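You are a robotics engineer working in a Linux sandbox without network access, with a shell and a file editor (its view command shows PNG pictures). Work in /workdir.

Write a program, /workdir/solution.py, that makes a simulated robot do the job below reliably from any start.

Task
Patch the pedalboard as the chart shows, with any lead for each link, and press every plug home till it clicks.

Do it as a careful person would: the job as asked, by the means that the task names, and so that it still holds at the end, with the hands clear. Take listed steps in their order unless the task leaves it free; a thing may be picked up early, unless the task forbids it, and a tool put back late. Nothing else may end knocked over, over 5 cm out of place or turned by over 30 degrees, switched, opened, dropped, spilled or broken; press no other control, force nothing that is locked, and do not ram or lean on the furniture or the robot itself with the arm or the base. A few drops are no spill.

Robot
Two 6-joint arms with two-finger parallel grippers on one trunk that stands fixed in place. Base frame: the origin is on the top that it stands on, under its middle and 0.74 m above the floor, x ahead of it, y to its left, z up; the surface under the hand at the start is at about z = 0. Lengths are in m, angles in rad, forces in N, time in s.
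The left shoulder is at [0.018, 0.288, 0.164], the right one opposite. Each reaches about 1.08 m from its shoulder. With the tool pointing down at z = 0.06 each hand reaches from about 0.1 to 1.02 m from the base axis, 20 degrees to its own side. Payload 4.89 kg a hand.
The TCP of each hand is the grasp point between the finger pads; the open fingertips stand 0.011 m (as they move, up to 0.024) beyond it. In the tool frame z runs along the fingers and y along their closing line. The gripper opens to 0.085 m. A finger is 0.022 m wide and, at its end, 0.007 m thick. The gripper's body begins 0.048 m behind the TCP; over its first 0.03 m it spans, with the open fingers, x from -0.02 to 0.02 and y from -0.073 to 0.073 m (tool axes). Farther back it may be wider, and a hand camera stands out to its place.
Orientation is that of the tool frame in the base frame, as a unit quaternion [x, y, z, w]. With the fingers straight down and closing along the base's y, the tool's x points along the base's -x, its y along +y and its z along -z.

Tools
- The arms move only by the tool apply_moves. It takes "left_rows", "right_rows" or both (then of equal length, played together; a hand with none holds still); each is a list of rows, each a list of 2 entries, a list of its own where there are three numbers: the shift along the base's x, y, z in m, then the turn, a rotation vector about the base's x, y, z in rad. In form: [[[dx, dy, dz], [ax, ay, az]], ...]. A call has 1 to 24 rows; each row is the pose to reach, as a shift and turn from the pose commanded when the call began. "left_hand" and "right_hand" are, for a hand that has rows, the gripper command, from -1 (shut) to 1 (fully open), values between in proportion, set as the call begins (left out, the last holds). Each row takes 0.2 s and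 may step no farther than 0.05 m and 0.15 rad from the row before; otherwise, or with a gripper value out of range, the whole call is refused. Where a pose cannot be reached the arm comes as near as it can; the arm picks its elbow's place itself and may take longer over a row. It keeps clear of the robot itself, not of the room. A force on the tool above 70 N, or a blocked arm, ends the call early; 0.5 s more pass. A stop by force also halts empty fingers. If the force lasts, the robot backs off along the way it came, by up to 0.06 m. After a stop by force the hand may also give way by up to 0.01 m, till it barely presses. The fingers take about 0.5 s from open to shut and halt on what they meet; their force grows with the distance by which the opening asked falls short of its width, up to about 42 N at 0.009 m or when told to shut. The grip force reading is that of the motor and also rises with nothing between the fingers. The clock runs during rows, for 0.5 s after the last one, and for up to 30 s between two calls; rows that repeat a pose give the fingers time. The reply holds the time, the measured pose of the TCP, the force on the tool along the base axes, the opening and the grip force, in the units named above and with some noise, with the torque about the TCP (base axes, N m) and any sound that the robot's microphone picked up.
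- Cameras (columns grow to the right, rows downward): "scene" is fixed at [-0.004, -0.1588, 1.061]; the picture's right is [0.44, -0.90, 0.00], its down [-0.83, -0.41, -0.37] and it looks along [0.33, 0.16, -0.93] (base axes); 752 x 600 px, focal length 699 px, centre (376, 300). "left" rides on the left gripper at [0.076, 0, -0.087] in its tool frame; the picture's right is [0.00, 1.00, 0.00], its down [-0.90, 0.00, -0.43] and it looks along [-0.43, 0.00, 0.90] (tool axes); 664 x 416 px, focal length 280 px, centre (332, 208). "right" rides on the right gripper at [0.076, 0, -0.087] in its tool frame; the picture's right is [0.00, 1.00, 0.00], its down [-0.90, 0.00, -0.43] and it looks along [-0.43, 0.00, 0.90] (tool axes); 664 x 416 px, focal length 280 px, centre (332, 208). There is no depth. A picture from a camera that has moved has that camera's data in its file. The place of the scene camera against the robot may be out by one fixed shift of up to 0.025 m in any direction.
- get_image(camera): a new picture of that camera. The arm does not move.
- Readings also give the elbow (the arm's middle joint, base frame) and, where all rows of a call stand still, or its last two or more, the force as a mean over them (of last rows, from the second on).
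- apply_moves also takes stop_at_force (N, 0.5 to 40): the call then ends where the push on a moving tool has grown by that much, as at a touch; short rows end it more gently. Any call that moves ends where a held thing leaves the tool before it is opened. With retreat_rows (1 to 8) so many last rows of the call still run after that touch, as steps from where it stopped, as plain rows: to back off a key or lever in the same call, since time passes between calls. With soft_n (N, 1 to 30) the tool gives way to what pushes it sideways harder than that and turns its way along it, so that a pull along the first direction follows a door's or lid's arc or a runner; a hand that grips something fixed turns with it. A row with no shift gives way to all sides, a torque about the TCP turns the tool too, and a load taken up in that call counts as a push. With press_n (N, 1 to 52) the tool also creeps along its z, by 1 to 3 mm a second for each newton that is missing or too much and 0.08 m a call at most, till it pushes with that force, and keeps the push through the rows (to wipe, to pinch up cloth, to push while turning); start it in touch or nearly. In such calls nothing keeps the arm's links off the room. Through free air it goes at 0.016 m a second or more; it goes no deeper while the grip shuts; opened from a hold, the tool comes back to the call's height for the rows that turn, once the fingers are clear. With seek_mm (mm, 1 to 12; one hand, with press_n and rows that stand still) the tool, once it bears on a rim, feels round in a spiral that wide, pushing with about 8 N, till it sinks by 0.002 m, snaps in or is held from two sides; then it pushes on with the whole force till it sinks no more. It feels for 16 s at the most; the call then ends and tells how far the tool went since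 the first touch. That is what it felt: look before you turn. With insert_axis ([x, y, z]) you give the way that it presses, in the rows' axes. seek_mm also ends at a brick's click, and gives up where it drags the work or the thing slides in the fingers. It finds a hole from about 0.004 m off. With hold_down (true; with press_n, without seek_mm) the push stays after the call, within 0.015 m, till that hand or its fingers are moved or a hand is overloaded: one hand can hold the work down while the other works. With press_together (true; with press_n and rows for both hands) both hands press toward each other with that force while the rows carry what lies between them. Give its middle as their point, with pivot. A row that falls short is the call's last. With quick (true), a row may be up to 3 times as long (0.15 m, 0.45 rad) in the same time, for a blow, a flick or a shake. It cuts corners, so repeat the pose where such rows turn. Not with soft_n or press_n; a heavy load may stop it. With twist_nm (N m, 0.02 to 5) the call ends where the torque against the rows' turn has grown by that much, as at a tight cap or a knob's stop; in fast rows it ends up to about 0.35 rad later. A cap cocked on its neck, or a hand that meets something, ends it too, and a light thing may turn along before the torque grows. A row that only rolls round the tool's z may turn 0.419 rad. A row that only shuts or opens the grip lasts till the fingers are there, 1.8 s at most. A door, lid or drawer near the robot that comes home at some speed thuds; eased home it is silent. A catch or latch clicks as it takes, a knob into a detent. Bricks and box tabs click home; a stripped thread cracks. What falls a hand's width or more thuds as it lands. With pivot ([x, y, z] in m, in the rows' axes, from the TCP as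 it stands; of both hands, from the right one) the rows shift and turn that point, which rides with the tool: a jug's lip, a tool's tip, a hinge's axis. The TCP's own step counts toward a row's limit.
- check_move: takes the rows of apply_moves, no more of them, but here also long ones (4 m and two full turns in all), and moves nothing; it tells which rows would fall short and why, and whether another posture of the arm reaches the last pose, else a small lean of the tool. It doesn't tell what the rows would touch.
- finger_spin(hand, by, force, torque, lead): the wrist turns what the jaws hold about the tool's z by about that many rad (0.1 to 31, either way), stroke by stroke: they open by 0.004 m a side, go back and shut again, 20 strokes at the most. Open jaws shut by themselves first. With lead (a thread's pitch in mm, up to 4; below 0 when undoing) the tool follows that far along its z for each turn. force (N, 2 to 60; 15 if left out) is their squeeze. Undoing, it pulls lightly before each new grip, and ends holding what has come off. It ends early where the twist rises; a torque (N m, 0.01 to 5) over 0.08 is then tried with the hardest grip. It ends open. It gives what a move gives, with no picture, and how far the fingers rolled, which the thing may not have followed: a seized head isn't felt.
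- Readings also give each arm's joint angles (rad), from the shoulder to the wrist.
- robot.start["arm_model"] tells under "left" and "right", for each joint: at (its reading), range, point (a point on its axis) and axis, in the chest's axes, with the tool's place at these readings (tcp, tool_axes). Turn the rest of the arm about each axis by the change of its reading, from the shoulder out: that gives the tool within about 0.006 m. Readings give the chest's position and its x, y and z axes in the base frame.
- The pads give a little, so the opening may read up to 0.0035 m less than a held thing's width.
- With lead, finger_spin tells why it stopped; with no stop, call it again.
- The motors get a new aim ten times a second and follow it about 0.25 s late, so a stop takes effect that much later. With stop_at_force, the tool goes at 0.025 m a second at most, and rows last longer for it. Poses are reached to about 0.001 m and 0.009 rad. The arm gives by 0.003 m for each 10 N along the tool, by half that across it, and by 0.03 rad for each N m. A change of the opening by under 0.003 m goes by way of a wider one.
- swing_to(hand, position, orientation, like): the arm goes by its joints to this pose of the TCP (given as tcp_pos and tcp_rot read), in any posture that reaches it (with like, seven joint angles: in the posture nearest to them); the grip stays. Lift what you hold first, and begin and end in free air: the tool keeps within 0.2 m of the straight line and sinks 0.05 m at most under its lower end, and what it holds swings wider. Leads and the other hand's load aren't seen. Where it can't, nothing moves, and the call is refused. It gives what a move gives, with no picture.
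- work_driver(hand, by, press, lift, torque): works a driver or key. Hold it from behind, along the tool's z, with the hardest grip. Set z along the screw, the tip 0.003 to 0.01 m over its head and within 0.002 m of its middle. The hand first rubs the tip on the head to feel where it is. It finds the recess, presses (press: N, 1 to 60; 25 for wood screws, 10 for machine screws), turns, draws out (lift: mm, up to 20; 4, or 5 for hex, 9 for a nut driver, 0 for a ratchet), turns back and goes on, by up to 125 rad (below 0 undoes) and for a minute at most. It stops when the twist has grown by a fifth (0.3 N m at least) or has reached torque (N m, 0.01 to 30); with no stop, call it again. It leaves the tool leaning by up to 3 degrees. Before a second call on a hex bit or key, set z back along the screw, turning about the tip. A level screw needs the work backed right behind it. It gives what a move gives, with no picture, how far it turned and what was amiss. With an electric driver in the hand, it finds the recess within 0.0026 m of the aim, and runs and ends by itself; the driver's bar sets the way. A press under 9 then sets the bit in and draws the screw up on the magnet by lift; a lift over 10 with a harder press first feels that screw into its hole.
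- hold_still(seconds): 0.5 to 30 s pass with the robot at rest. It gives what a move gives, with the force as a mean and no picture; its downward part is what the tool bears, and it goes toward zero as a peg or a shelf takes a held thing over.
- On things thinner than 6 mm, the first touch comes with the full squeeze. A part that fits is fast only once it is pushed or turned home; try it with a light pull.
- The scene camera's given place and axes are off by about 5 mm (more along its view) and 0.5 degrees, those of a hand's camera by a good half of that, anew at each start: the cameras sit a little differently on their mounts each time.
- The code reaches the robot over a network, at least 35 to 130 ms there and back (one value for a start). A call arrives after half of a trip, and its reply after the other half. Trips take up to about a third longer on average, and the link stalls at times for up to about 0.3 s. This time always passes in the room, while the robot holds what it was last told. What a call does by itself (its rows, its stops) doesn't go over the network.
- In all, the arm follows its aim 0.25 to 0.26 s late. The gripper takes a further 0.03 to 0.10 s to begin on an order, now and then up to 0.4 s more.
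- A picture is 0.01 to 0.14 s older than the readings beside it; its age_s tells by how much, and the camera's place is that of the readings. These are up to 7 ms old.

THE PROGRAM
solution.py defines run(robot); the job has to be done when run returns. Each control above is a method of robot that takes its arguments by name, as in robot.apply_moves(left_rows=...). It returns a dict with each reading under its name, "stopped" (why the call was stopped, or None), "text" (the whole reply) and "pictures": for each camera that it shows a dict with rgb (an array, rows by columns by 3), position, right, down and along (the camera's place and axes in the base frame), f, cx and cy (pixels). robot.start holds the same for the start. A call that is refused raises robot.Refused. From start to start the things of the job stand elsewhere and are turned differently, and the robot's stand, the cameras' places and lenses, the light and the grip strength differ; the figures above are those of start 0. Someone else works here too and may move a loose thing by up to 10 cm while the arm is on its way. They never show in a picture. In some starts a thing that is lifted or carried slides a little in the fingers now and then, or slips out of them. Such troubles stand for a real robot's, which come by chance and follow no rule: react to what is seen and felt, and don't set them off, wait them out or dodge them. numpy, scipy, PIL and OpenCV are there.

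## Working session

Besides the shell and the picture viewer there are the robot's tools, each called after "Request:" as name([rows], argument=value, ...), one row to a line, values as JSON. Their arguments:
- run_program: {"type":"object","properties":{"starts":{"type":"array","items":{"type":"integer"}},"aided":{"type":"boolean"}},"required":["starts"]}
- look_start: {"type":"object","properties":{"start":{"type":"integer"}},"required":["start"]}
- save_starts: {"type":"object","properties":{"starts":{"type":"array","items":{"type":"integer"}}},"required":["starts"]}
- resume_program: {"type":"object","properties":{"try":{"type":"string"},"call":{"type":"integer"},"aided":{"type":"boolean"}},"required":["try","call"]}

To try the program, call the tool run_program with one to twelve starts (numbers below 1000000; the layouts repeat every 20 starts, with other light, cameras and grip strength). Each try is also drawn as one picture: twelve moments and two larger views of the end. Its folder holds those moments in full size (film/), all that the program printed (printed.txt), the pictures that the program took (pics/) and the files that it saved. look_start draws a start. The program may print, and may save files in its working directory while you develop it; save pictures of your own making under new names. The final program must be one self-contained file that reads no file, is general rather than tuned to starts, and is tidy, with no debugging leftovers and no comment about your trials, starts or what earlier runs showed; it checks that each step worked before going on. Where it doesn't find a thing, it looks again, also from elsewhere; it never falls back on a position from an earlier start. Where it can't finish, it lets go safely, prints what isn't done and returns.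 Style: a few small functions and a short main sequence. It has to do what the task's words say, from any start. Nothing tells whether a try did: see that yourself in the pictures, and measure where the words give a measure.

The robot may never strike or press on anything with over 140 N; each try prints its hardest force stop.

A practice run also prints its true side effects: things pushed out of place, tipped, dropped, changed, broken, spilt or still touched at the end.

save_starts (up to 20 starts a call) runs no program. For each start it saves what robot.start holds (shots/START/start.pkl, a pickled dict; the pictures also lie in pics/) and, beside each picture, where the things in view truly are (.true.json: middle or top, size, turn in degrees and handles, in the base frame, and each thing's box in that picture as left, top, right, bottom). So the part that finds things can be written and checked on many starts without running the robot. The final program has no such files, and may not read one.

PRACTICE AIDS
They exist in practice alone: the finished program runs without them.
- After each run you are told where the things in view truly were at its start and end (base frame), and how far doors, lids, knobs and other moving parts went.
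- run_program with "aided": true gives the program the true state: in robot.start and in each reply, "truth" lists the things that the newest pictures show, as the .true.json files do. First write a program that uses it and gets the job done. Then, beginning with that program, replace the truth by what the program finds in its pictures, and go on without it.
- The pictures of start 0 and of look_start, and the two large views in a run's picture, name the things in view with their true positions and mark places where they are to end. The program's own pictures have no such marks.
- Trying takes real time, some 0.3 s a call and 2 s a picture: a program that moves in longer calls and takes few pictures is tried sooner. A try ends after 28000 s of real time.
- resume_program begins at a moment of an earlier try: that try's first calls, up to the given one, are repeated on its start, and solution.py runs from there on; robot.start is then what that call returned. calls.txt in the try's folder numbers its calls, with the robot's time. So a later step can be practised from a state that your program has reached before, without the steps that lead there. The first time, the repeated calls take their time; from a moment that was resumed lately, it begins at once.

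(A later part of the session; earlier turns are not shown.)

View /workdir/dev/a.png

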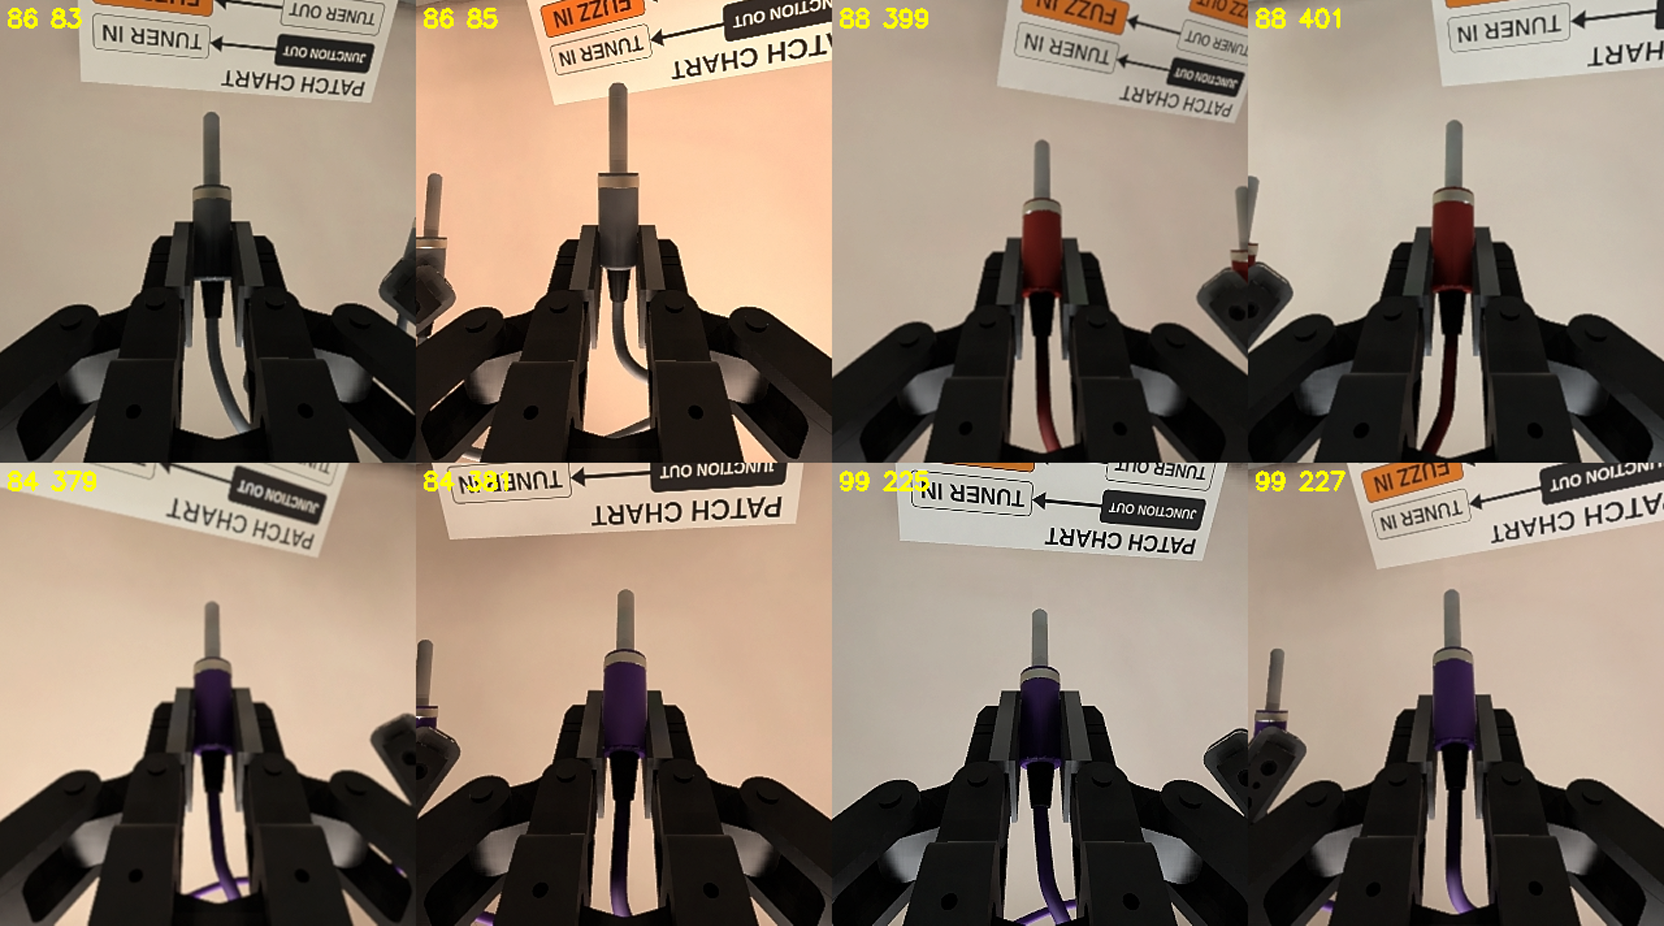

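```bash
cd /workdir && ls && wc -l src/*.py && cat dev/mk.sh && cat src/a_head.py src/a_zdebug.py src/b_view.py
```

```text
__pycache__
dev
pics
runs
shots
solution.py
src
start0
   74 src/a_head.py
    1 src/a_zdebug.py
   83 src/b_view.py
  145 src/c_board.py
  174 src/d_plug.py
  129 src/f_rig.py
   88 src/g_survey.py
   62 src/h_skills.py
  142 src/i_pick.py
  116 src/j_hang.py
   79 src/k_plug.py
   84 src/m_job.py
 1177 total
cd /workdir; cat src/[a-x]_*.py dev/hook.py "$@" > solution.py; python -m py_compile solution.py
"""Patch the pedalboard as its chart shows.

For each link, one hand lifts a lead by a plug, and the hands take the two
plugs in turn as they hang tip down. Each hand's camera then measures how the
other hand holds its plug, and both plugs are pressed home till they click.
"""
import itertools
import time
from dataclasses import dataclass, field, replace

import cv2
import numpy as np
from scipy.optimize import least_squares
from scipy.spatial.transform import Rotation

HANDS = ("left", "right")
SIDE = {"left": 1, "right": -1}
OTHER = {"left": "right", "right": "left"}
UP = np.array([0.0, 0.0, 1.0])
DOWN = Rotation.from_quat([0, 1, 0, 0])

# The board: five pedals in a row, each with OUT on its left and IN on its right.
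PEDALS = 5
SOCKET_Z = 0.0635
SOCKET_ROW = np.array([0.078 * (2 - i) + 0.017 * s for i in range(PEDALS) for s in (1, -1)])


class Trouble(Exception):
    """A step did not work."""


def unit(v):
    return v / np.linalg.norm(v, axis=-1, keepdims=True)


def heading(yaw):
    """The level unit vector at this angle (degrees) from the base's x."""
    a = np.radians(yaw)
    return np.stack([np.cos(a), np.sin(a), np.zeros_like(a)], -1)


def bearing(v):
    return np.degrees(np.arctan2(v[1], v[0]))


def wrap(angle):
    return (angle + 180) % 360 - 180


def grid(*ranges):
    """All combinations of the values, one to a row."""
    return np.stack(np.meshgrid(*ranges, indexing="ij"), -1).reshape(-1, len(ranges))


def span(half, step):
    return np.arange(-round(half / step), round(half / step) + 1) * step


OPEN = 0.085
AJAR = 0.035
SHOULDER = 0.135
SWAY_FILTER = np.convolve(np.ones(6), np.ones(6))  # a hanging lead sways to and fro in six rows


BASE = np.array([0.06, 0.42, 0.0])  # of the left arm
HANG_AT = np.array([0.28, 0.0, 0.28])
INWARD = 67.5
CAMERA_AT = np.array([0.076, 0.0, -0.087])
CATCH_LEAN = 33
TIP = 0.046  # from the middle of a plug's barrel to its tip
SHAFT = 0.030


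ARM_STIFFNESS = 3500  # N/m
DEBUG={}
# ---------------------------------------------------------------- pictures

class View:
    """A picture and the place of its camera, corrected for how the camera sits on its mount."""

    def __init__(self, camera, picture, mount=np.zeros(6)):
        self.camera = camera
        self.image = np.log(np.asarray(picture["rgb"], np.float32) + 15)
        self.f = picture["f"]
        self.centre = np.array([picture["cx"], picture["cy"]]) - 0.5
        self.told_place = np.array(picture["position"])
        self.told_axes = Rotation.from_matrix([picture[k] for k in ("right", "down", "along")]).as_matrix()
        self.correct(mount)

    def correct(self, mount):
        self.place = self.told_place + mount[:3] @ self.told_axes
        self.axes = Rotation.from_rotvec(mount[3:]).as_matrix() @ self.told_axes

    def project(self, points):
        local = (points - self.place) @ self.axes.T
        return self.centre + self.f * local[..., :2] / np.maximum(local[..., 2:], 1e-3)

    def shows(self, points):
        """Which points lie in the picture and clear of the camera's own open fingers."""
        pixels = self.project(points)
        inside = np.all((pixels > 2) & (pixels < np.array(self.image.shape[1::-1]) - 3), -1)
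        across, down = np.moveaxis((pixels - self.centre) / self.f, -1, 0)
        finger = (abs(across) > 0.35) & (down > np.maximum(0.14, 0.5 * abs(across) - 0.12)) | (down > 0.66)
        return inside & ~finger

    def colours(self, points):
        """The logarithms of the colours at which these points in space appear."""
        pixels = self.project(points).astype(np.float32)
        flat = pixels.reshape(-1, 2)
        padded = np.resize(flat, (-(-len(flat) // 1024), 1024, 2))
        found = cv2.remap(self.image, padded, None, cv2.INTER_LINEAR, borderMode=cv2.BORDER_REPLICATE)
        return found.reshape(-1, 3)[:len(flat)].reshape(*pixels.shape[:-1], 3)


def level_patch(centre, half_x, half_y, step):
    """Points of a level grid, indexed by x and y."""
    xs, ys = span(half_x, step), span(half_y, step)
    return centre + grid(xs, ys, [0.0]).reshape(len(xs), len(ys), 3)


def disc_mean(image, radius):
    size = int(radius) + 1
    kernel = np.clip(radius + 0.5 - np.hypot(*np.mgrid[-size:size + 1, -size:size + 1]), 0, 1)
    return cv2.filter2D(image, -1, kernel / kernel.sum(), borderType=cv2.BORDER_REPLICATE)


def shifted(image, offset):
    """The image as read at an offset (rows, columns) from each pixel."""
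    return np.roll(image, -np.round(offset[:2]).astype(int), (0, 1))


def dark_spots(view, points, step, inner, outer):
    """How much darker each point of a grid is than nearly all of a circle round it."""
    light = view.colours(points).mean(-1)
    smooth = disc_mean(light, 0.001 / step)
    circle = np.sort([shifted(smooth, heading(a) * outer / step) for a in range(0, 360, 30)], 0)
    return np.clip(circle[1] - disc_mean(light, inner / step), 0, None) * view.shows(points)


def climb(score, start, steps, rounds=4):
    """Maximise score(rows of parameters) near start, on ever finer grids."""
    moves = grid(*[(0, -1, 1)] * len(start)) * steps
    for _ in range(rounds):
        for _ in range(8):
            scores = score(start + moves)
            start = start + moves[scores.argmax()]
            if scores.argmax() == 0:
                break
        moves = moves / 2
    return start, scores.max()


def softly(x, half):
    """Rises from 0 toward 1, and is a half at x = half."""
    x = np.maximum(x, 0)
    return x / (x + half)
```

```bash
cd /workdir && cat src/c_board.py src/d_plug.py
```

```text
# ---------------------------------------------------------------- the board and the chart

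@dataclass
class Board:
    middle: np.ndarray  # of the row of sockets
    yaw: float

    @property
    def sockets(self):
        """OUT and IN of each pedal, from left to right."""
        return self.at(0.0, SOCKET_ROW)

    def at(self, ahead, left):
        return self.middle + np.multiply.outer(ahead, heading(self.yaw)) + np.multiply.outer(left, heading(self.yaw + 90))

    def distance(self, points):
        """How far points lie outside the board's outline, as seen from above."""
        offset = points - self.at(-0.044, 0.0)
        ahead, left = abs(offset @ heading(self.yaw)) - 0.075, abs(offset @ heading(self.yaw + 90)) - 0.205
        return np.hypot(np.maximum(ahead, 0), np.maximum(left, 0))


def find_board(views):
    """The row of ten sockets in pictures from above, or None."""
    step = 0.001
    points = level_patch(np.array([0.38, 0.0, SOCKET_Z]), 0.28, 0.42, step)
    holes = np.max([dark_spots(view, points, step, 0.002, 0.0057) for view in views], 0)
    holes = cv2.dilate(np.minimum(holes, 0.5).astype(np.float32), np.ones((5, 5)))
    holes = cv2.GaussianBlur(holes, None, 1.0)[::2, ::2]
    best, board = 0.33, None
    for yaw in span(45, 0.5):
        score = sum(shifted(holes, heading(yaw + 90) * s / (2 * step)) for s in SOCKET_ROW) / len(SOCKET_ROW)
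        if score.max() > best:
            best, board = score.max(), Board(points[::2, ::2].reshape(-1, 3)[score.argmax()], yaw)
    return board


def find_hole(view, near, reach):
    """The middle of the empty socket within reach of a point, or None."""
    step = 0.0004
    points = level_patch(near, reach + 0.008, reach + 0.008, step)
    holes = dark_spots(view, points, step, 0.002, 0.0057) * (np.linalg.norm(points - near, axis=-1) < reach)
    if holes.max() < 0.35:
        return None
    hole = points.reshape(-1, 3)[holes.argmax()]
    for _ in range(3):
        points = level_patch(hole, 0.006, 0.006, step / 2)
        radius = np.linalg.norm(points - hole, axis=-1)
        light = view.colours(points).mean(-1)
        dark, ring = np.median(light[radius < 0.002]), np.percentile(light[abs(radius - 0.0055) < 0.0005], 25)
        weight = np.clip((ring - light) / max(ring - dark, 0.1) * 2 - 0.4, 0, 1) * (radius < 0.0052)
        if not weight.any():
            return None
        hole = np.average(points.reshape(-1, 3), 0, weight.ravel())
    return hole if view.shows(points).all() else None


def fit_board(views, board, reach):
    """Fit the board's place and both hand cameras' mounts to the sockets seen. Gives None where they don't agree."""
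    seen = []
    for view in views:
        holes = {i: find_hole(view, socket, reach) for i, socket in enumerate(board.sockets) if view.shows(socket)}
        holes = {i: hole for i, hole in holes.items() if hole is not None}
        if holes:
            seen.append((view, list(holes), view.project(np.array(list(holes.values())))))

    def unpack(p):
        return Board(p[:3], p[3]), dict(zip(HANDS, p[4:].reshape(2, 6)))

    def misses(p):
        fitted, mounts = unpack(p)
        for view, _, _ in seen:
            view.correct(mounts[view.camera])
        pixels = [(view.project(fitted.sockets[which]) - at).ravel() / 0.3 for view, which, at in seen]
        return np.concatenate([*pixels, p[4:] / np.tile([0.004] * 3 + [0.008] * 3, 2), [(p[2] - SOCKET_Z) / 0.002]])

    fit = least_squares(misses, np.r_[board.middle, board.yaw, np.zeros(12)], loss="soft_l1",
                        x_scale=np.r_[[0.001] * 3, 0.3, [0.002] * 12])
    count = len(fit.fun) - 13
    if count < 40 or np.median(abs(fit.fun[:count])) > 2:
        return None
    DEBUG['fit'] = fit, seen
    return unpack(fit.x)


def chart_points(places, up, left):
    """Points on the chart's sloping face, for rows of (x, y, yaw) of the middle of its foot."""
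    foot = places[:, None, :] * [1, 1, 0]
    ahead, across = heading(places[:, None, 2]), heading(places[:, None, 2] + 90)
    return foot + up.reshape(-1, 1) * (0.485 * ahead + 0.875 * UP) + left.reshape(-1, 1) * across


def label_points(places, ups, lefts):
    """Points round the middle of each label, indexed by place, label (from the top row down, OUT then IN) and point."""
    row, column, up, left = grid(0.246 - 0.052 * np.arange(PEDALS), [0.12, -0.12], ups, lefts).T
    return chart_points(places, row + up, column + left).reshape(len(places), 2 * PEDALS, -1, 3)


def chart_score(view, places):
    """How well the picture shows bright paper all round coloured labels."""
    inside = np.concatenate([label_points(places, [-0.013, 0.013], [-0.04, 0.04]), label_points(places, [0.013], [-0.064, 0.064])], 2)
    around = np.concatenate([label_points(places, [-0.026, 0.026], [-0.04, 0.04]), label_points(places, [0.013], [-0.081, 0.081])], 2)
    darker = (view.colours(around) - view.colours(inside)).max(-1)
    return (softly(darker, 0.4) * view.shows(inside) * view.shows(around)).mean((1, 2))


def label_colours(view, place):
    """The colours of the labels against their paper, NaN for those out of sight."""
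    inside = label_points(place[None], [-0.0145, 0.0145], span(0.06, 0.01))[0]
    paper = label_points(place[None], [-0.026, 0.026], span(0.06, 0.01))[0]
    shown = view.shows(inside) & view.shows(paper)
    against = view.colours(inside) - view.colours(paper)
    return np.array([np.median(c[s], 0) if s.sum() > 6 else [np.nan] * 3 for c, s in zip(against, shown)])


def pedal_colours(views, board):
    points = np.array([board.at(*grid([-0.003, 0, 0.003], y + np.array([-0.003, 0, 0.003])).T) for y in SOCKET_ROW.reshape(-1, 2).mean(1)])
    colours = [np.median(view.colours(points), 1) for view in views if view.shows(points).all()]
    return np.median([c - c.mean(0) for c in colours], 0) if colours else None


def read_chart(views, pedals):
    """The chart's place and its links as (OUT socket, IN socket), by the labels' colours; or None."""
    places = grid(np.arange(0.3, 0.7, 0.008), span(0.3, 0.02), span(20, 5))
    readings = []
    for view in views:
        scores = np.concatenate([chart_score(view, part) for part in np.array_split(places, 8)])
        tops = [climb(lambda p: chart_score(view, p), places[i], [0.004, 0.008, 2]) for i in np.argsort(-scores)[:8]]
        place, score = max(tops, key=lambda top: top[1])
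        DEBUG.setdefault('chart', []).append((place, score))
        if score > 0.25:
            readings.append((score, place, label_colours(view, place)))
    if not readings:
        return None
    labels = np.ma.median(np.ma.masked_invalid([colours for _, _, colours in readings]), 0).filled(np.nan)
    columns = []
    for column in (labels[0::2], labels[1::2]):
        unlike = np.linalg.norm((column - column.mean(0))[:, None] - pedals, axis=-1)
        if np.isnan(unlike).any() or len(set(unlike.argmin(1))) < PEDALS:
            return None
        DEBUG.setdefault('margin', []).append((np.sort(unlike, 1)[:, 0].max(), np.diff(np.sort(unlike, 1)[:, :2]).min()))
        columns.append(unlike.argmin(1))
    return max(readings, key=lambda r: r[0])[1], [(2 * out, 2 * into + 1) for out, into in zip(*columns)]


# ---------------------------------------------------------------- plugs

@dataclass
class Plug:
    middle: np.ndarray  # of the barrel
    axis: np.ndarray  # from the tip toward the cord
    score: float = 0.0

    def at(self, along):
        return self.middle + np.multiply.outer(along, self.axis)


class Sampler:
    """Reads a picture on many supposed plugs at once, at places in mm: along, across and toward the camera."""

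    def __init__(self, view, middles, axes):
        across = unit(np.cross(axes, middles - view.place))
        self.view, self.middles, self.frames = view, middles, np.stack([axes, across, np.cross(axes, across)], 1)

    def at(self, places):
        return self.view.colours(self.middles[:, None] + places / 1000 @ self.frames)

    def __call__(self, along, across):
        return self.at(grid(np.atleast_1d(along), np.atleast_1d(across), [0])).reshape(-1, np.size(along), np.size(across), 3)


def unlike(a, b):
    return np.linalg.norm(a - b, axis=-1)


def plug_score(view, middles, axes):
    """How much the picture shows a smooth barrel between a black boot and a thin shaft, from 0 to 1."""
    read = Sampler(view, middles, axes)
    barrel, boot, shaft = [-8, -3, 2, 7, 12], [19, 22, 25], [-22, -28, -34, -40]
    core = read(barrel, [-3, 0, 3])
    rough = unlike(core, core.mean(1, keepdims=True)).mean((1, 2)) + 0.3 * unlike(core[:, :, 1], core.mean(2)).mean(1)
    sides = np.maximum(unlike(read(barrel, [-5, 5]), read(barrel, [-9, 9])),
                       unlike(read(barrel, [-4, 4]), read(barrel, [-7.5, 7.5]))).mean(1).min(1)
    black = read(boot, 0).mean(-1)[..., 0]
    beside = (read(boot, [-7.5, 7.5]).mean(-1).min(2) - black).mean(1)
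    ends = read([13, 31], 0).max(-1)[..., 0] - read([19, 25], 0).max(-1)[..., 0]
    thin = unlike(read(shaft, [-1, 1]), read(shaft, [-4.5, 4.5])).mean(1).min(1)
    metal = unlike(read([-12, -14, -16, -19, -23], 0), core[:, :, 1:2].mean(1, keepdims=True)).max((1, 2))
    around = read([-52, -38, -31, -24, 22, 28], [-8, 8]).reshape(len(middles), -1, 3)
    busy = unlike(around, np.median(around, 1, keepdims=True)).mean(1)
    return (softly(sides, 0.1) * softly(beside, 0.25) * softly(ends, 0.25).prod(1) * softly(thin, 0.06) * softly(metal, 0.1)
            / (1 + (rough / 0.12) ** 2) / (1 + (busy / 0.6) ** 2)) ** 0.5


def lying_plugs(view, centre, half_x, half_y, height=0.007):
    """The plugs that lie level at this height in a patch of the picture, the clearest first."""
    step = 0.0015
    points = level_patch(np.r_[centre[:2], height], half_x, half_y, step)
    spots = dark_spots(view, points, step, 0.002, 0.0095).astype(np.float32)
    peaks = (spots == cv2.dilate(spots, np.ones((7, 7)))) & (spots > 0.3)
    plugs = []

    def score(p):
        return plug_score(view, np.c_[p[:, :2], np.full(len(p), height)], heading(p[:, 2]))

    for boot in points[peaks][np.argsort(-spots[peaks])[:50]]:
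        yaw, back = grid(span(180, 6), [0.019, 0.022, 0.025]).T
        guesses = np.c_[(boot - back[:, None] * heading(yaw))[:, :2], yaw]
        scores = score(guesses)
        if scores.max() > 0.25:
            p, top = climb(score, guesses[scores.argmax()], [0.001, 0.001, 3], 3)
            plugs.append(Plug(np.r_[p[:2], height], heading(p[2]), top))
    return distinct([plug for plug in plugs if view.shows(plug.at(np.array([-0.04, 0.03]))).all()])


def distinct(plugs):
    """The best of the plugs found at each place, the clearest first."""
    kept = []
    for plug in sorted(plugs, key=lambda plug: -plug.score):
        if all(unlike(plug.at(0.022), other.at(0.022)) > 0.014 for other in kept):
            kept.append(plug)
    return kept


def flanks(alongs, radii):
    """Points (along, across, toward) on both sides of a round part, each with the way across its edge."""
    return [(a, side * r, 0, 0, side, 0) for a, r in np.broadcast(alongs, radii) for side in (1, -1)]


def rim(along, radius, acrosses):
    return [(along, b, np.sqrt(radius ** 2 - b ** 2), -1, 0, 0) for b in acrosses]


SHAFT_OUTLINE = np.array(flanks(np.arange(-42, -21, 3), 3.17) + rim(-46, 1.2, [-1.2, -0.4, 0.4, 1.2])
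                         + rim(-16, 6.8, [-5.5, -4.8, 4.8, 5.5]) + flanks([-14.5, -12.5], 7))
WHOLE_OUTLINE = np.array([*SHAFT_OUTLINE, *flanks(np.arange(-10, 15, 2), 6.8), *flanks([19, 22, 25], [4.1, 3.7, 3.3]),
                          *rim(16, 4.5, [-3, -1, 1, 3]), *rim(27.7, 2.2, [-1, 1]), *rim(-11, 7, [-3, 0, 3])])


def outline_score(view, middles, axes, outline, reach):
    """How much the colour changes across the outline, within `reach` mm to each side; from 0 to 1."""
    read = Sampler(view, middles, axes)
    inner, outer = (np.exp(read.at(outline[:, :3] + side * reach * outline[:, 3:])) for side in (-1, 1))
    return softly(unlike(inner, outer), 30).mean(1)


def hanging_score(view, middles, axes):
    """How much the picture shows a smooth barrel under a black boot, whatever is behind them."""
    read = Sampler(view, middles, axes)
    barrel = [-9, -5, -1, 3, 7]
    core = read(barrel, [-4, 0, 4])
    rough = unlike(core, core.mean(1, keepdims=True)).mean((1, 2)) + 0.3 * unlike(core[:, :, 1], core.mean(2)).mean(1)
    sides = unlike(read(barrel, [-5, 5]), read(barrel, [-9, 9])).mean(1).min(1)
    black = read([17, 20, 24], 0).max(-1).max((1, 2))
    beside = read([20, 23, 26], [-7, 7]).max(-1).mean(1).min(1) - black
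    ends = np.c_[core.max(-1).mean((1, 2)), read(31, 0).max((1, 2, 3))] - black[:, None]
    return (softly(sides, 0.1) * softly(beside, 0.3) * softly(ends, 0.3).prod(1) / (1 + (rough / 0.15) ** 2)) ** 0.5


def hanging_plug(view, near, reach):
    """The plug that hangs tip down within reach of a point, or None. A kinked cord may tilt it by 40 degrees."""
    sight = unit(near - view.place)
    across = unit(np.cross(UP, sight))
    level = np.array([across, np.cross(across, UP)])
    frame = np.array([across, np.cross(sight, across)])

    def plugs(p):
        """From rows of: the boot's place across and up as seen at the near point, extra distance as a share, and two tilts."""
        boots = view.place + (near + 0.02 * UP + p[:, :2] @ frame - view.place) * (1 + p[:, 2:3])
        axes = unit(UP + p[:, 3:] @ level)
        return boots - 0.02 * axes, axes

    def rough(p):
        return hanging_score(view, *plugs(p))

    def fine(p, width):
        return outline_score(view, *plugs(p), WHOLE_OUTLINE, width) - 0.05 * p[:, 4] ** 2

    places = grid(span(reach, 0.002), span(reach, 0.003), [0.0], [0.0], [0.0])
    boots = Sampler(view, *plugs(places))([19, 22], 0).max((1, 2, 3))
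    places = places[(boots < np.percentile(boots, 35)) & view.shows(plugs(places)[0] + 0.025 * UP)]
    found = []
    for away in (0.0, -0.6):
        guesses = (places[:, None] + grid([0], [0], [-0.25, 0, 0.25], span(0.8, 0.16), [away])).reshape(-1, 5)
        scores = np.concatenate([rough(part) for part in np.array_split(guesses, 10)])
        for p in guesses[np.argsort(-scores)[:4]]:
            p = np.r_[climb(lambda p: rough(np.c_[p, np.full(len(p), away)]), p[:4], [0.001, 0.001, 0.06, 0.06], 2)[0], away]
            for width in (1.5, 0.7):
                p, edges = climb(lambda p: fine(p, width), p, np.array([0.0005, 0.0007, 0.025, 0.025, 0.08]) * width, 2)
            if abs(p[2]) < 0.45:
                found.append(Plug(*[part[0] for part in plugs(p[None])], np.sqrt(max(edges, 0) * rough(p[None])[0])))
    return max([plug for plug in found if plug.score > 0.45], key=lambda plug: plug.score, default=None)


def shaft_score(view, middles, axes):
    """How much the picture shows a shaft and the barrel's shoulder, dark against a bright wall."""
    read = Sampler(view, middles, axes)
    shaft = read([-42, -36, -30, -24], [-5.5, 0, 5.5]).mean(-1)
    beside = (shaft[:, :, ::2].min(2) - shaft[:, :, 1]).min(1)
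    tip = read([-49, -43], 0).mean(-1)[..., 0]
    shoulder = read([-19.5, -14], [-5.2, 5.2]).mean(-1)
    return softly(beside, 0.1) * softly(tip[:, 0] - tip[:, 1], 0.1) * (0.5 + softly(shoulder[:, 0] - shoulder[:, 1], 0.1).mean(1) / 2)


def plugs_in_view(view):
    """The plugs on the table round the middle of a picture taken from above."""
    along = view.axes[2]
    return lying_plugs(view, view.place - along * view.place[2] / along[2], 0.28, 0.36)


def agreed(sightings):
    """From the plugs seen in each of several pictures, the likely ones, scored by their two best pictures."""
    plugs = []
    for plug in itertools.chain(*sightings):
        scores = sorted(max([other.score for other in seen if unlike(other.middle, plug.middle) < 0.014 and other.axis @ plug.axis > 0.9], default=0)
                        for seen in sightings)
        if plug.score == scores[-1] > 0.4:
            plugs.append(Plug(plug.middle, plug.axis, plug.score + 0.3 * scores[-2]))
    return distinct(plugs)
```

```bash
cd /workdir && cat src/f_rig.py src/g_survey.py; ls src
```

```text
# ---------------------------------------------------------------- the robot

STILL = [[0, 0, 0], [0, 0, 0]]


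@dataclass
class Pose:
    """A place of the TCP; the tool points down, leaning by `lean` toward the heading `yaw` (degrees)."""
    place: np.ndarray
    yaw: float = 0.0
    lean: float = 0.0

    @property
    def turn(self):
        return Rotation.from_euler("yz", [-self.lean, self.yaw], degrees=True) * DOWN

    def moved(self, shift):
        return Pose(self.place + shift, self.yaw, self.lean)


def blend(a, b, share):
    return Pose(a.place + (b.place - a.place) * share, a.yaw + (b.yaw - a.yaw) * share, a.lean + (b.lean - a.lean) * share)


def sided(hand, x, y, z, yaw=0.0, lean=0.0):
    """A pose of the left hand, mirrored for the right one."""
    return Pose(np.array([x, SIDE[hand] * y, z]), SIDE[hand] * yaw, lean)


def openings(hands, gap):
    return {hand + "_hand": gap / OPEN * 2 - 1 for hand in hands}


class Rig:
    """The robot's calls, with the poses last commanded and the cameras' mounts."""

    def __init__(self, robot):
        self.robot = robot
        self.reading = robot.start
        self.mounts = {hand: np.zeros(6) for hand in HANDS}
        self.pose, self.turn, self.grips = {}, {}, {}
        self.clicks = 0
        for hand in HANDS:
            self.resync(hand)

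    def apply(self, **orders):
        self.reading = self.robot.apply_moves(**orders)
        self.clicks += "snap" in self.reading["text"]

    def measured(self, hand):
        return np.array(self.reading[hand + "_tcp_pos"]), Rotation.from_quat(self.reading[hand + "_tcp_rot"])

    def gap(self, hand):
        return self.reading[hand + "_finger_gap"]

    def holds(self, hand):
        """Whether the shut fingers are kept apart by a barrel."""
        return 0.009 < self.gap(hand) < 0.019

    def resync(self, hand):
        place, self.turn[hand] = self.measured(hand)
        _, across, along = self.turn[hand].as_matrix().T
        last = self.pose[hand].yaw if hand in self.pose else 0.0
        yaw = last + wrap(bearing(across) - 90 - last)
        self.pose[hand] = Pose(place, yaw, np.degrees(np.arctan2(along @ heading(yaw), -along[2])))

    def look(self, hand):
        return View(hand, self.robot.get_image(camera=hand)["pictures"][hand], self.mounts[hand])

    def rows(self, hand, poses):
        place, back = self.pose[hand].place, self.turn[hand].inv()
        return [[(pose.place - place).tolist(), (pose.turn * back).as_rotvec().tolist()] for pose in poses]

    def reaches(self, ways):
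        """Whether the hands named can go through their lists of poses."""
        reply = self.robot.check_move(**{hand + "_rows": self.rows(hand, poses) for hand, poses in ways.items()})
        return not any("fall short" in key for key in reply)

    def steps(self, hand, goal, pace):
        start = self.pose[hand]
        turn = np.hypot(goal.yaw - start.yaw, goal.lean - start.lean)
        return int(max(unlike(goal.place, start.place) / pace, turn / 7.5)) + 1

    def move(self, goals, pace=0.045, calm=False, **options):
        """Move hands straight to their goals, `pace` a row at most. A calm move leaves a hanging lead at rest.

        Tells whether the move ran to its end without a stop.
        """
        count = max(self.steps(hand, goal, pace) for hand, goal in goals.items())
        speeds = np.convolve(np.ones(count), SWAY_FILTER if calm else [1.0])
        if len(speeds) > 24 or count > 20:
            half = {hand: blend(self.pose[hand], goal, 0.5) for hand, goal in goals.items()}
            return self.move(half, pace, calm, **options) and self.move(goals, pace, calm, **options)
        shares = np.cumsum(speeds) / speeds.sum()
        rows = {hand + "_rows": self.rows(hand, [blend(self.pose[hand], goal, s) for s in shares])
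                for hand, goal in goals.items()}
        self.apply(**rows, **options)
        stopped = bool(self.reading["stopped"])
        for hand, goal in goals.items():
            place, turn = self.measured(hand)
            self.pose[hand], self.turn[hand] = goal, goal.turn
            if stopped or unlike(place, goal.place) > 0.003 or (turn * goal.turn.inv()).magnitude() > 0.03:
                self.resync(hand)
        return not stopped

    def go(self, goals, pace=0.045, calm=False, gap=None):
        """A move through free air, which has to arrive; the hands may open to `gap` on the way."""
        starts = {hand: self.pose[hand] for hand in goals}
        if not self.move(goals, pace, calm, **({} if gap is None else openings(goals, gap))):
            why = self.reading["stopped"]
            self.move(starts, pace, calm)
            raise Trouble("a move was %s" % why)
        for hand, goal in goals.items():
            now = self.pose[hand]
            if unlike(now.place, goal.place) > 0.012 or abs(now.yaw - goal.yaw) + abs(now.lean - goal.lean) > 6:
                raise Trouble("the %s hand fell short of its goal" % hand)

    def grip(self, hands, gap, rows=3):
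        """Set the opening of these hands; 0 is the hardest grip."""
        self.apply(**openings(hands, gap), **{hand + "_rows": [STILL] * rows for hand in hands})

    def wait(self, seconds):
        self.reading = self.robot.hold_still(seconds=seconds)


def both(*where):
    return {hand: sided(hand, *where) for hand in HANDS}


# ---------------------------------------------------------------- looking round

LOOKOUTS = np.array([(0.42, 0.38, 0.38, 0, -15), (0.33, 0.16, 0.40, 0, 10), (0.22, 0.16, 0.36, 0, -20)])
ELSEWHERE = np.array([(0, 0, 0, 0, 0), (-0.03, 0.04, 0.04, -15, 5), (-0.01, -0.02, -0.02, 15, -5)])


@dataclass
class Bench:
    board: Board
    chart: np.ndarray  # x, y and yaw of the middle of its foot
    links: list
    tried: list = field(default_factory=list)  # where plugs have been reached for

    def before_chart(self, points):
        """How far points lie before the chart's sloping face; beside the chart, there is a little more room."""
        offset = points - np.r_[self.chart[:2], 0]
        ahead, left = offset @ heading(self.chart[2]), offset @ heading(self.chart[2] + 90)
        return 0.554 * offset[..., 2] - ahead + 0.12 * (abs(left) > 0.22)


def look_from(rig, goals):
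    rig.go(goals, gap=OPEN)
    return [rig.look(hand) for hand in goals]


def survey(rig, shift):
    """Pictures of the whole table from above."""
    return [view for where in LOOKOUTS + shift for view in look_from(rig, both(*where))]


def close_views(rig, board):
    """Pictures of the sockets from several sides, which tell how the cameras sit on their mounts."""
    views = []
    for yaw, lean, ahead, height in [(0, 0, 0.02, 0.17), (-55, 0, 0.01, 0.1), (0, 25, -0.01, 0.1), (55, 0, 0.01, 0.1), (0, -12, 0.02, 0.16)]:
        views += look_from(rig, {hand: Pose(board.at(ahead, SIDE[hand] * 0.135) + height * UP, board.yaw + SIDE[hand] * yaw, lean)
                                 for hand in HANDS})
    return views


def study(rig):
    """Find the board, read the chart, and learn how the cameras sit."""
    for shift in ELSEWHERE:
        rise(rig, 0.42)
        views = survey(rig, shift)
        board = find_board(views[2:])
        if board is None:
            continue
        views += close_views(rig, board)
        rough = fit_board(views, board, 0.009)
        fine = rough and fit_board(views, rough[0], 0.004)
        if fine:
            board, rig.mounts = fine
            chart = read_chart(views[2:4], pedal_colours(views, board))
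            if chart:
                return Bench(board, *chart)
    raise Trouble("the board or its chart could not be made out")


def loose_plugs(rig, bench, shift):
    """The plugs that lie on the table, the easiest to take first."""
    rise(rig, 0.38)
    plugs = [plug for plug in agreed([plugs_in_view(view) for view in survey(rig, shift)]) if lies_free(bench, plug)]
    sure = [plug for plug in plugs if plug.score > 0.62 or any(side_by_side(plug, other) for other in plugs)]
    return sorted(sure if sure and not shift.any() else plugs, key=lambda plug: -ease(bench, plug))


def lies_free(bench, plug):
    """Whether a plug lies on the open part of the table: beside the board, and before the chart."""
    return bench.board.distance(plug.middle) > 0.02 and bench.before_chart(plug.middle) > 0.02 and abs(plug.middle[1]) < 0.62


def side_by_side(plug, other):
    """Whether these lie as the two ends of a folded lead do."""
    return 0.025 < unlike(plug.middle, other.middle) < 0.065 and plug.axis @ other.axis > 0.95


def ease(bench, plug):
    tries = sum(unlike(place, plug.middle) < 0.015 for place in bench.tried)
    return min(plug.score, 0.62) + 5 * min(bench.board.distance(plug.middle), 0.08) - 0.2 * abs(plug.middle[1]) - 0.3 * tries


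def rise(rig, height):
    """Raise the hands that are lower than this, straight up."""
    goals = {hand: pose.moved((height - pose.place[2]) * UP) for hand, pose in rig.pose.items() if pose.place[2] < height - 0.02}
    if goals:
        rig.go(goals)


a_head.py
a_zdebug.py
b_view.py
c_board.py
d_plug.py
f_rig.py
g_survey.py
h_skills.py
i_pick.py
j_hang.py
k_plug.py
m_job.py
```

```bash
cd /workdir && cat src/h_skills.py src/i_pick.py src/j_hang.py
```

```text
# ---------------------------------------------------------------- how a hand holds a plug

@dataclass
class Grip:
    """How a hand holds a plug: its barrel's middle in the tool frame, and the lean at which it points straight down."""
    offset: np.ndarray
    lean: float
    trusted: bool = True

    def pose(self, middle, yaw, tilt=0.0):
        """The pose that puts the plug there, its cord end tipped forward by `tilt`."""
        pose = Pose(np.array(middle, float), yaw, self.lean - tilt)
        return pose.moved(-pose.turn.apply(self.offset))

    def plug(self, place, turn):
        a = np.radians(self.lean)
        return Plug(place + turn.apply(self.offset), turn.apply([-np.sin(a), 0, -np.cos(a)]))

    def serves(self):
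        """Whether the hand would stay clear of the board with the plug home."""
        spare = self.pose((TIP - SHAFT) * UP, 0).place[2] - fingertip_drop(self.lean)
        return self.trusted and 5 < self.lean < 52 and 0.002 < spare < 0.025


def fingertip_drop(lean):
    """How far the shut fingers reach below the TCP."""
    return 0.024 * np.cos(np.radians(lean)) + 0.011 * abs(np.sin(np.radians(lean)))


def upright_grip(lean=CATCH_LEAN):
    """The grip with the barrel in the middle of the pads."""
    return Grip(np.array([0.0056, 0, 0.0178]), lean)


def table_grip(lean):
    """The grip on a lying plug that keeps the fingertips just off the table."""
    return Grip(UP * (fingertip_drop(lean) - 0.005) / np.cos(np.radians(lean)), lean + 90, False)


def fit_grip(sights):
    """How a hand holds its plug, from (picture, the hand's place, its turn), the side view first; or None."""
    def plugs(p, place, turn):
        """From rows of the tip's place in the tool frame and the grip's lean."""
        lean = np.radians(p[:, 3])
        axes = np.c_[-np.sin(lean), np.zeros(len(p)), -np.cos(lean)]
        return place + turn.apply(p[:, :3] + TIP * axes), turn.apply(axes)

    def edges(p, width):
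        return np.array([outline_score(view, *plugs(p, *pose), SHAFT_OUTLINE, width) for view, *pose in sights])

    x, z, lean = grid(span(0.02, 0.0015), 0.018 + span(0.024, 0.0015), CATCH_LEAN + span(40, 4)).T
    guesses = np.c_[x + TIP * np.sin(np.radians(lean)), 0 * x, z + TIP * np.cos(np.radians(lean)), lean]
    scores = shaft_score(sights[0][0], *plugs(guesses, *sights[0][1:]))
    p = guesses[scores.argmax()]
    for width in (2, 1.2, 0.7):
        p, _ = climb(lambda p: edges(p, width).mean(0), p, np.array([0.0004, 0.0004, 0.0004, 1]) * width, 2)
    DEBUG['grip'] = scores.max(), edges(p[None], 0.7).ravel()
    if scores.max() < 0.2 or edges(p[None], 0.7).min() < 0.35:
        return None
    return Grip(plugs(p[None], np.zeros(3), Rotation.identity())[0][0], p[3])


# ---------------------------------------------------------------- lifting a lead off the table

CAMERA_SHAPE = grid([0.1], [-0.025, 0.025], [-0.075])
HAND_SHAPE = np.vstack([grid([-x, x], [-y, 0, y], [z]) for x, y, z in
                        [(0.011, 0.026, 0.02), (0.014, 0.042, -0.015), (0.02, 0.06, -0.048), (0.04, 0.065, -0.08)]] + [CAMERA_SHAPE])


def rest_pose(hand):
    return sided(hand, 0.36, 0.3, 0.45, -30, 0)


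def swing(rig, hand, angles):
    """Turn an arm about its base through these angles, outward, to clear or cover the table beside that base."""
    for angle in angles:
        rig.go({hand: sided(hand, *(BASE + 0.4 * heading(angle))[:2], 0.5, angle)})


def swing_back(rig, hand):
    out = bearing(rig.pose[hand].place * [1, SIDE[hand], 1] - BASE)
    if out > 50:
        swing(rig, hand, [angle for angle in (100, 60, 15) if angle < out - 5])
        rig.go({hand: rest_pose(hand)})


def fits(bench, pose, shape=HAND_SHAPE):
    """Whether a half-open hand, or this part of it, has room there beside the board and the chart."""
    points = pose.place + pose.turn.apply(shape)
    return np.all((bench.board.distance(points) > 0.003) | (points[:, 2] > 0.08)) and np.all(bench.before_chart(points) > 0.02)


def clears_shoulder(hand, grip, pose):
    """Whether a held plug's tip can rise from there past the base and the shoulder of its own arm."""
    mirror = np.array([1, SIDE[hand], 0])
    tip = grip.plug(pose.place, pose.turn).at(-TIP) * mirror - BASE
    wrist = (pose.place - 0.26 * pose.turn.apply(UP)) * mirror - BASE
    shoulder = SHOULDER * heading(bearing(wrist) - np.degrees(np.arccos(min(SHOULDER / np.linalg.norm(wrist), 1))))
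    return min(np.linalg.norm(tip), unlike(tip, shoulder)) > 0.1


@dataclass
class Way:
    """The poses by which a hand comes down to a lying plug, and by which it lifts it."""
    grip: Grip
    down: list  # from high above to just over the plug
    grasp: Pose
    top: Pose


def pick_way(rig, bench, hand, plug):
    """A way for this hand to take a lying plug and lift its lead, or None."""
    facing = bearing(plug.middle * [1, SIDE[hand], 1] - BASE) * SIDE[hand]
    yaw = facing + wrap(bearing(plug.axis) - facing)
    for along, skew, lean in itertools.product((0, 0.009), (0, 15, -15), (-15, -30, 0, -40)):
        grip = table_grip(lean)
        grasp = grip.pose(plug.at(along), yaw + skew, 90)
        outs = [grasp.moved(ahead * heading(grasp.yaw) + 0.045 * UP) for ahead in (0, 0.03, 0.06, 0.09)]
        out = next((pose for pose in outs if clears_shoulder(hand, grip, pose)), None)
        if out is None or not fits(bench, grasp) or not fits(bench, out):
            continue
        low, hover = grasp.moved(0.025 * UP), out.moved(0.075 * UP)
        near = [hover, out, low, grasp, grasp.moved(-0.006 * plug.axis)]
        if not rig.reaches({hand: [Pose(rig.pose[hand].place, grasp.yaw, lean), *near]}):
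            continue
        for share in (0.0, 0.2, 0.4, 0.6):
            top = blend(hover, hang_pose(hand, grip), share)
            top.place[2] = 0.58
            above = Pose(np.r_[top.place[:2], 0.38], grasp.yaw, lean)
            if rig.reaches({hand: [above, *near, low, out, hover.moved(-0.012 * plug.axis), blend(hover, top, 0.5), top]}):
                return Way(grip, [above, hover, out, low], grasp, top)
    return None


def choose_plug(rig, bench, plugs):
    """A hand, a plug and a way to it. An arm can't reach close to its base; there it makes room for the other."""
    rig.go({hand: rest_pose(hand) for hand in HANDS}, gap=AJAR)
    sides = {hand: [plug for plug in plugs if SIDE[hand] * plug.middle[1] > 0] for hand in HANDS}
    for plug in plugs:
        hand = "left" if plug.middle[1] > 0 else "right"
        way = pick_way(rig, bench, hand, plug)
        if way:
            return hand, plug, way
    for side in filter(sides.get, HANDS):
        hand = OTHER[side]
        swing(rig, side, (15, 60, 100, 140))
        rig.go({hand: sided(hand, 0.33, 0.0, 0.42)})
        for plug in sides[side]:
            way = pick_way(rig, bench, hand, plug)
            if way:
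                return hand, plug, way
        rig.go({hand: rest_pose(hand)})
        swing_back(rig, side)
    return None


def approach(rig, bench, hand, plug, way):
    """Hover over a lying plug and look again, following it if it has been moved. Gives the way on from there."""
    for _ in range(3):
        for pose in way.down[:2]:
            rig.go({hand: pose})
        found = [seen for seen in lying_plugs(rig.look(hand), plug.middle, 0.15, 0.15) if seen.score > 0.42 and lies_free(bench, seen)]
        DEBUG['log']('hover', plug, found)
        if not found:
            break
        expected, plug = plug, min(found, key=lambda seen: unlike(seen.middle, plug.middle))
        way = pick_way(rig, bench, hand, plug)
        if way is None:
            break
        if unlike(plug.middle, expected.middle) < 0.02 and plug.axis @ expected.axis > 0.9:
            return way
    raise Trouble("the plug is not where it was seen, or not in reach")


def take_plug(rig, hand, way):
    """Grip a lying plug and lift its lead by it."""
    for pose in way.down[2:]:
        rig.go({hand: pose})
    rig.resync(hand)
    if rig.move({hand: way.grasp}, pace=0.005, stop_at_force=10) or rig.pose[hand].place[2] < way.grasp.place[2] + 0.003:
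        rig.grip([hand], 0, 4)
    if rig.holds(hand):
        rig.grips[hand] = way.grip
    else:
        rig.grip([hand], AJAR)
    for pose in way.down[:0:-1]:
        rig.go({hand: pose})
    if hand not in rig.grips:
        raise Trouble("the fingers missed the plug")
    rig.go({hand: way.top}, calm=True)


def pick_up(rig, bench):
    for shift in ELSEWHERE:
        plugs = loose_plugs(rig, bench, shift)
        DEBUG['log']('loose', *['%s %d %.2f' % (p.middle[:2].round(3), bearing(p.axis), p.score) for p in plugs])
        choice = choose_plug(rig, bench, plugs)
        if choice:
            hand, plug, way = choice
            bench.tried.append(plug.middle)
            return take_plug(rig, hand, approach(rig, bench, hand, plug, way))
    raise Trouble("no loose plug is in sight and in reach")


# ---------------------------------------------------------------- passing a lead from hand to hand

def facing_lead(hand, grip, back, height, tilt=0.0):
    """The pose that holds a plug `back` short of where leads hang, facing that place."""
    yaw = -SIDE[hand] * INWARD
    return grip.pose(HANG_AT - back * heading(yaw) + height * UP, yaw, tilt)


def hang_pose(hand, grip):
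    """The pose from which the lead's other plug hangs at about HANG_AT."""
    tilt = np.clip(45, grip.lean + 5, grip.lean + 15)
    return facing_lead(hand, grip, 0.073, 0.265 + 0.0008 * tilt, tilt)


def forward_tilt(plug, yaw):
    """How far a plug's cord end is tipped toward this heading, in degrees."""
    return np.degrees(np.arctan2(plug.axis @ heading(yaw), plug.axis[2]))


def find_hanging(rig, hand):
    """The hanging plug as it will come to rest: between its places in two pictures half a sway apart."""
    for back, height in [(0.08, 0.02), (0.1, 0.05), (0.07, 0.0)]:
        rig.go({hand: facing_lead(hand, upright_grip(), back, height)}, gap=OPEN)
        views = [rig.look(hand)]
        time.sleep(0.5)
        views.append(rig.look(hand))
        plugs = [hanging_plug(view, HANG_AT, 0.065) for view in views]
        DEBUG['log']('far', *plugs)
        if all(plugs) and abs(plugs[0].middle[2] - plugs[1].middle[2]) < 0.02:
            return Plug((plugs[0].middle + plugs[1].middle) / 2, unit(plugs[0].axis + plugs[1].axis))
    raise Trouble("no plug hangs from the lead")


def close_in(rig, hand):
    """Bring the open fingers round the barrel of the plug that hangs between them. Gives the grip that this makes."""
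    for _ in range(5):
        pose = rig.pose[hand]
        wanted = upright_grip().plug(pose.place, pose.turn).middle
        plug = hanging_plug(rig.look(hand), wanted, 0.04)
        if plug is None:
            raise Trouble("the hanging plug is not between the fingers")
        left, tilt = heading(pose.yaw + 90), forward_tilt(plug, pose.yaw)
        ahead, aside, up = np.array([heading(pose.yaw), left, UP]) @ (plug.middle - wanted)
        DEBUG['log']('lean %.1f %.1f %.1f' % (ahead * 1e3, aside * 1e3, up * 1e3), pose.lean, tilt, plug)
        if abs(ahead) < 0.006 and abs(aside) < 0.022 and abs(up) < 0.004:
            return upright_grip(pose.lean + tilt)
        lean = pose.lean
        if ahead > 0.004:  # the cord leans on the gripper's body, and less so with more lean
            lean = min(lean + ahead / 0.00185, 42 - min(tilt, 0), 65)
        rig.go({hand: upright_grip(lean).pose(plug.middle - left * aside * (abs(aside) < 0.022), pose.yaw)}, pace=0.003)
        rig.wait(0.6)
    raise Trouble("the hanging plug does not come to rest in the fingers")


def catch(rig, hand):
    """Take the plug that hangs from the other hand. The hand goes a little past it, so that its body stills the cord."""
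    holder = OTHER[hand]
    hang = hang_pose(holder, rig.grips[holder])
    if unlike(rig.pose[holder].place, hang.place) > 0.015:
        rig.go({holder: hang}, calm=True)
    swing_back(rig, hand)
    plug, yaw = find_hanging(rig, hand), -SIDE[hand] * INWARD
    aim = upright_grip(np.clip(CATCH_LEAN - 10 - forward_tilt(plug, yaw), CATCH_LEAN, 58))
    rig.go({hand: aim.pose(plug.middle - 0.04 * heading(yaw), yaw)})
    rig.go({hand: aim.pose(plug.middle + 0.01 * heading(yaw), yaw)}, pace=0.008)
    rig.wait(1.0)
    grip = close_in(rig, hand)
    rig.grip([hand], 0, 4)
    if not rig.holds(hand):
        raise Trouble("the fingers missed the hanging plug")
    rig.grips[hand] = grip


def hold_level(rig):
    """Hold the two plugs side by side, with the cord slack between them."""
    rig.go({hand: facing_lead(hand, grip, 0.1, 0.16, grip.lean - 28) for hand, grip in rig.grips.items()})


def let_hang(rig, hand):
    """Lower this hand's plug till it hangs from the other hand, and let it go."""
    grip, holder = rig.grips[hand], OTHER[hand]
    hold_level(rig)
    rig.go({hand: facing_lead(hand, grip, 0.0, 0.01, min(15, grip.lean - 40)), holder: hang_pose(holder, rig.grips[holder])})
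    del rig.grips[hand]
    rig.grip([hand], OPEN)


def showing_poses(hand, grip, height, yaw):
    """Poses in which the other hand's camera sees this hand's plug from the side, against the wall."""
    middle = np.array([0.38, SIDE[hand] * 0.02, height])
    sight = SIDE[hand] * (90 - yaw)
    camera = Pose(middle - 0.02 * UP - 0.19 * heading(sight), sight - SIDE[hand] * 28, 58)
    return {hand: grip.pose(middle, -SIDE[hand] * yaw), OTHER[hand]: camera.moved(-camera.turn.apply(CAMERA_AT))}


def measure_grips(rig):
    """Measure how each hand holds its plug, with the other hand's camera and its own."""
    hold_level(rig)
    for height, yaw in [(0.48, 45), (0.53, 38)]:
        sights = {hand: [] for hand in HANDS}
        for hand in HANDS:
            watcher = OTHER[hand]
            rig.go(showing_poses(hand, rig.grips[hand], height, yaw))
            view = rig.look(watcher)
            sights[hand].insert(0, (view, *rig.measured(hand)))
            sights[watcher].append((view, *rig.measured(watcher)))
        grips = {hand: fit_grip(sights[hand]) for hand in HANDS}
        DEBUG['log']('grips', grips)
        if all(grips.values()):
            break
    for hand, grip in grips.items():
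        rig.grips[hand] = grip or replace(rig.grips[hand], trusted=False)
    if not all(grip.serves() for grip in rig.grips.values()):
        raise Trouble("a plug sits badly in the fingers")
```

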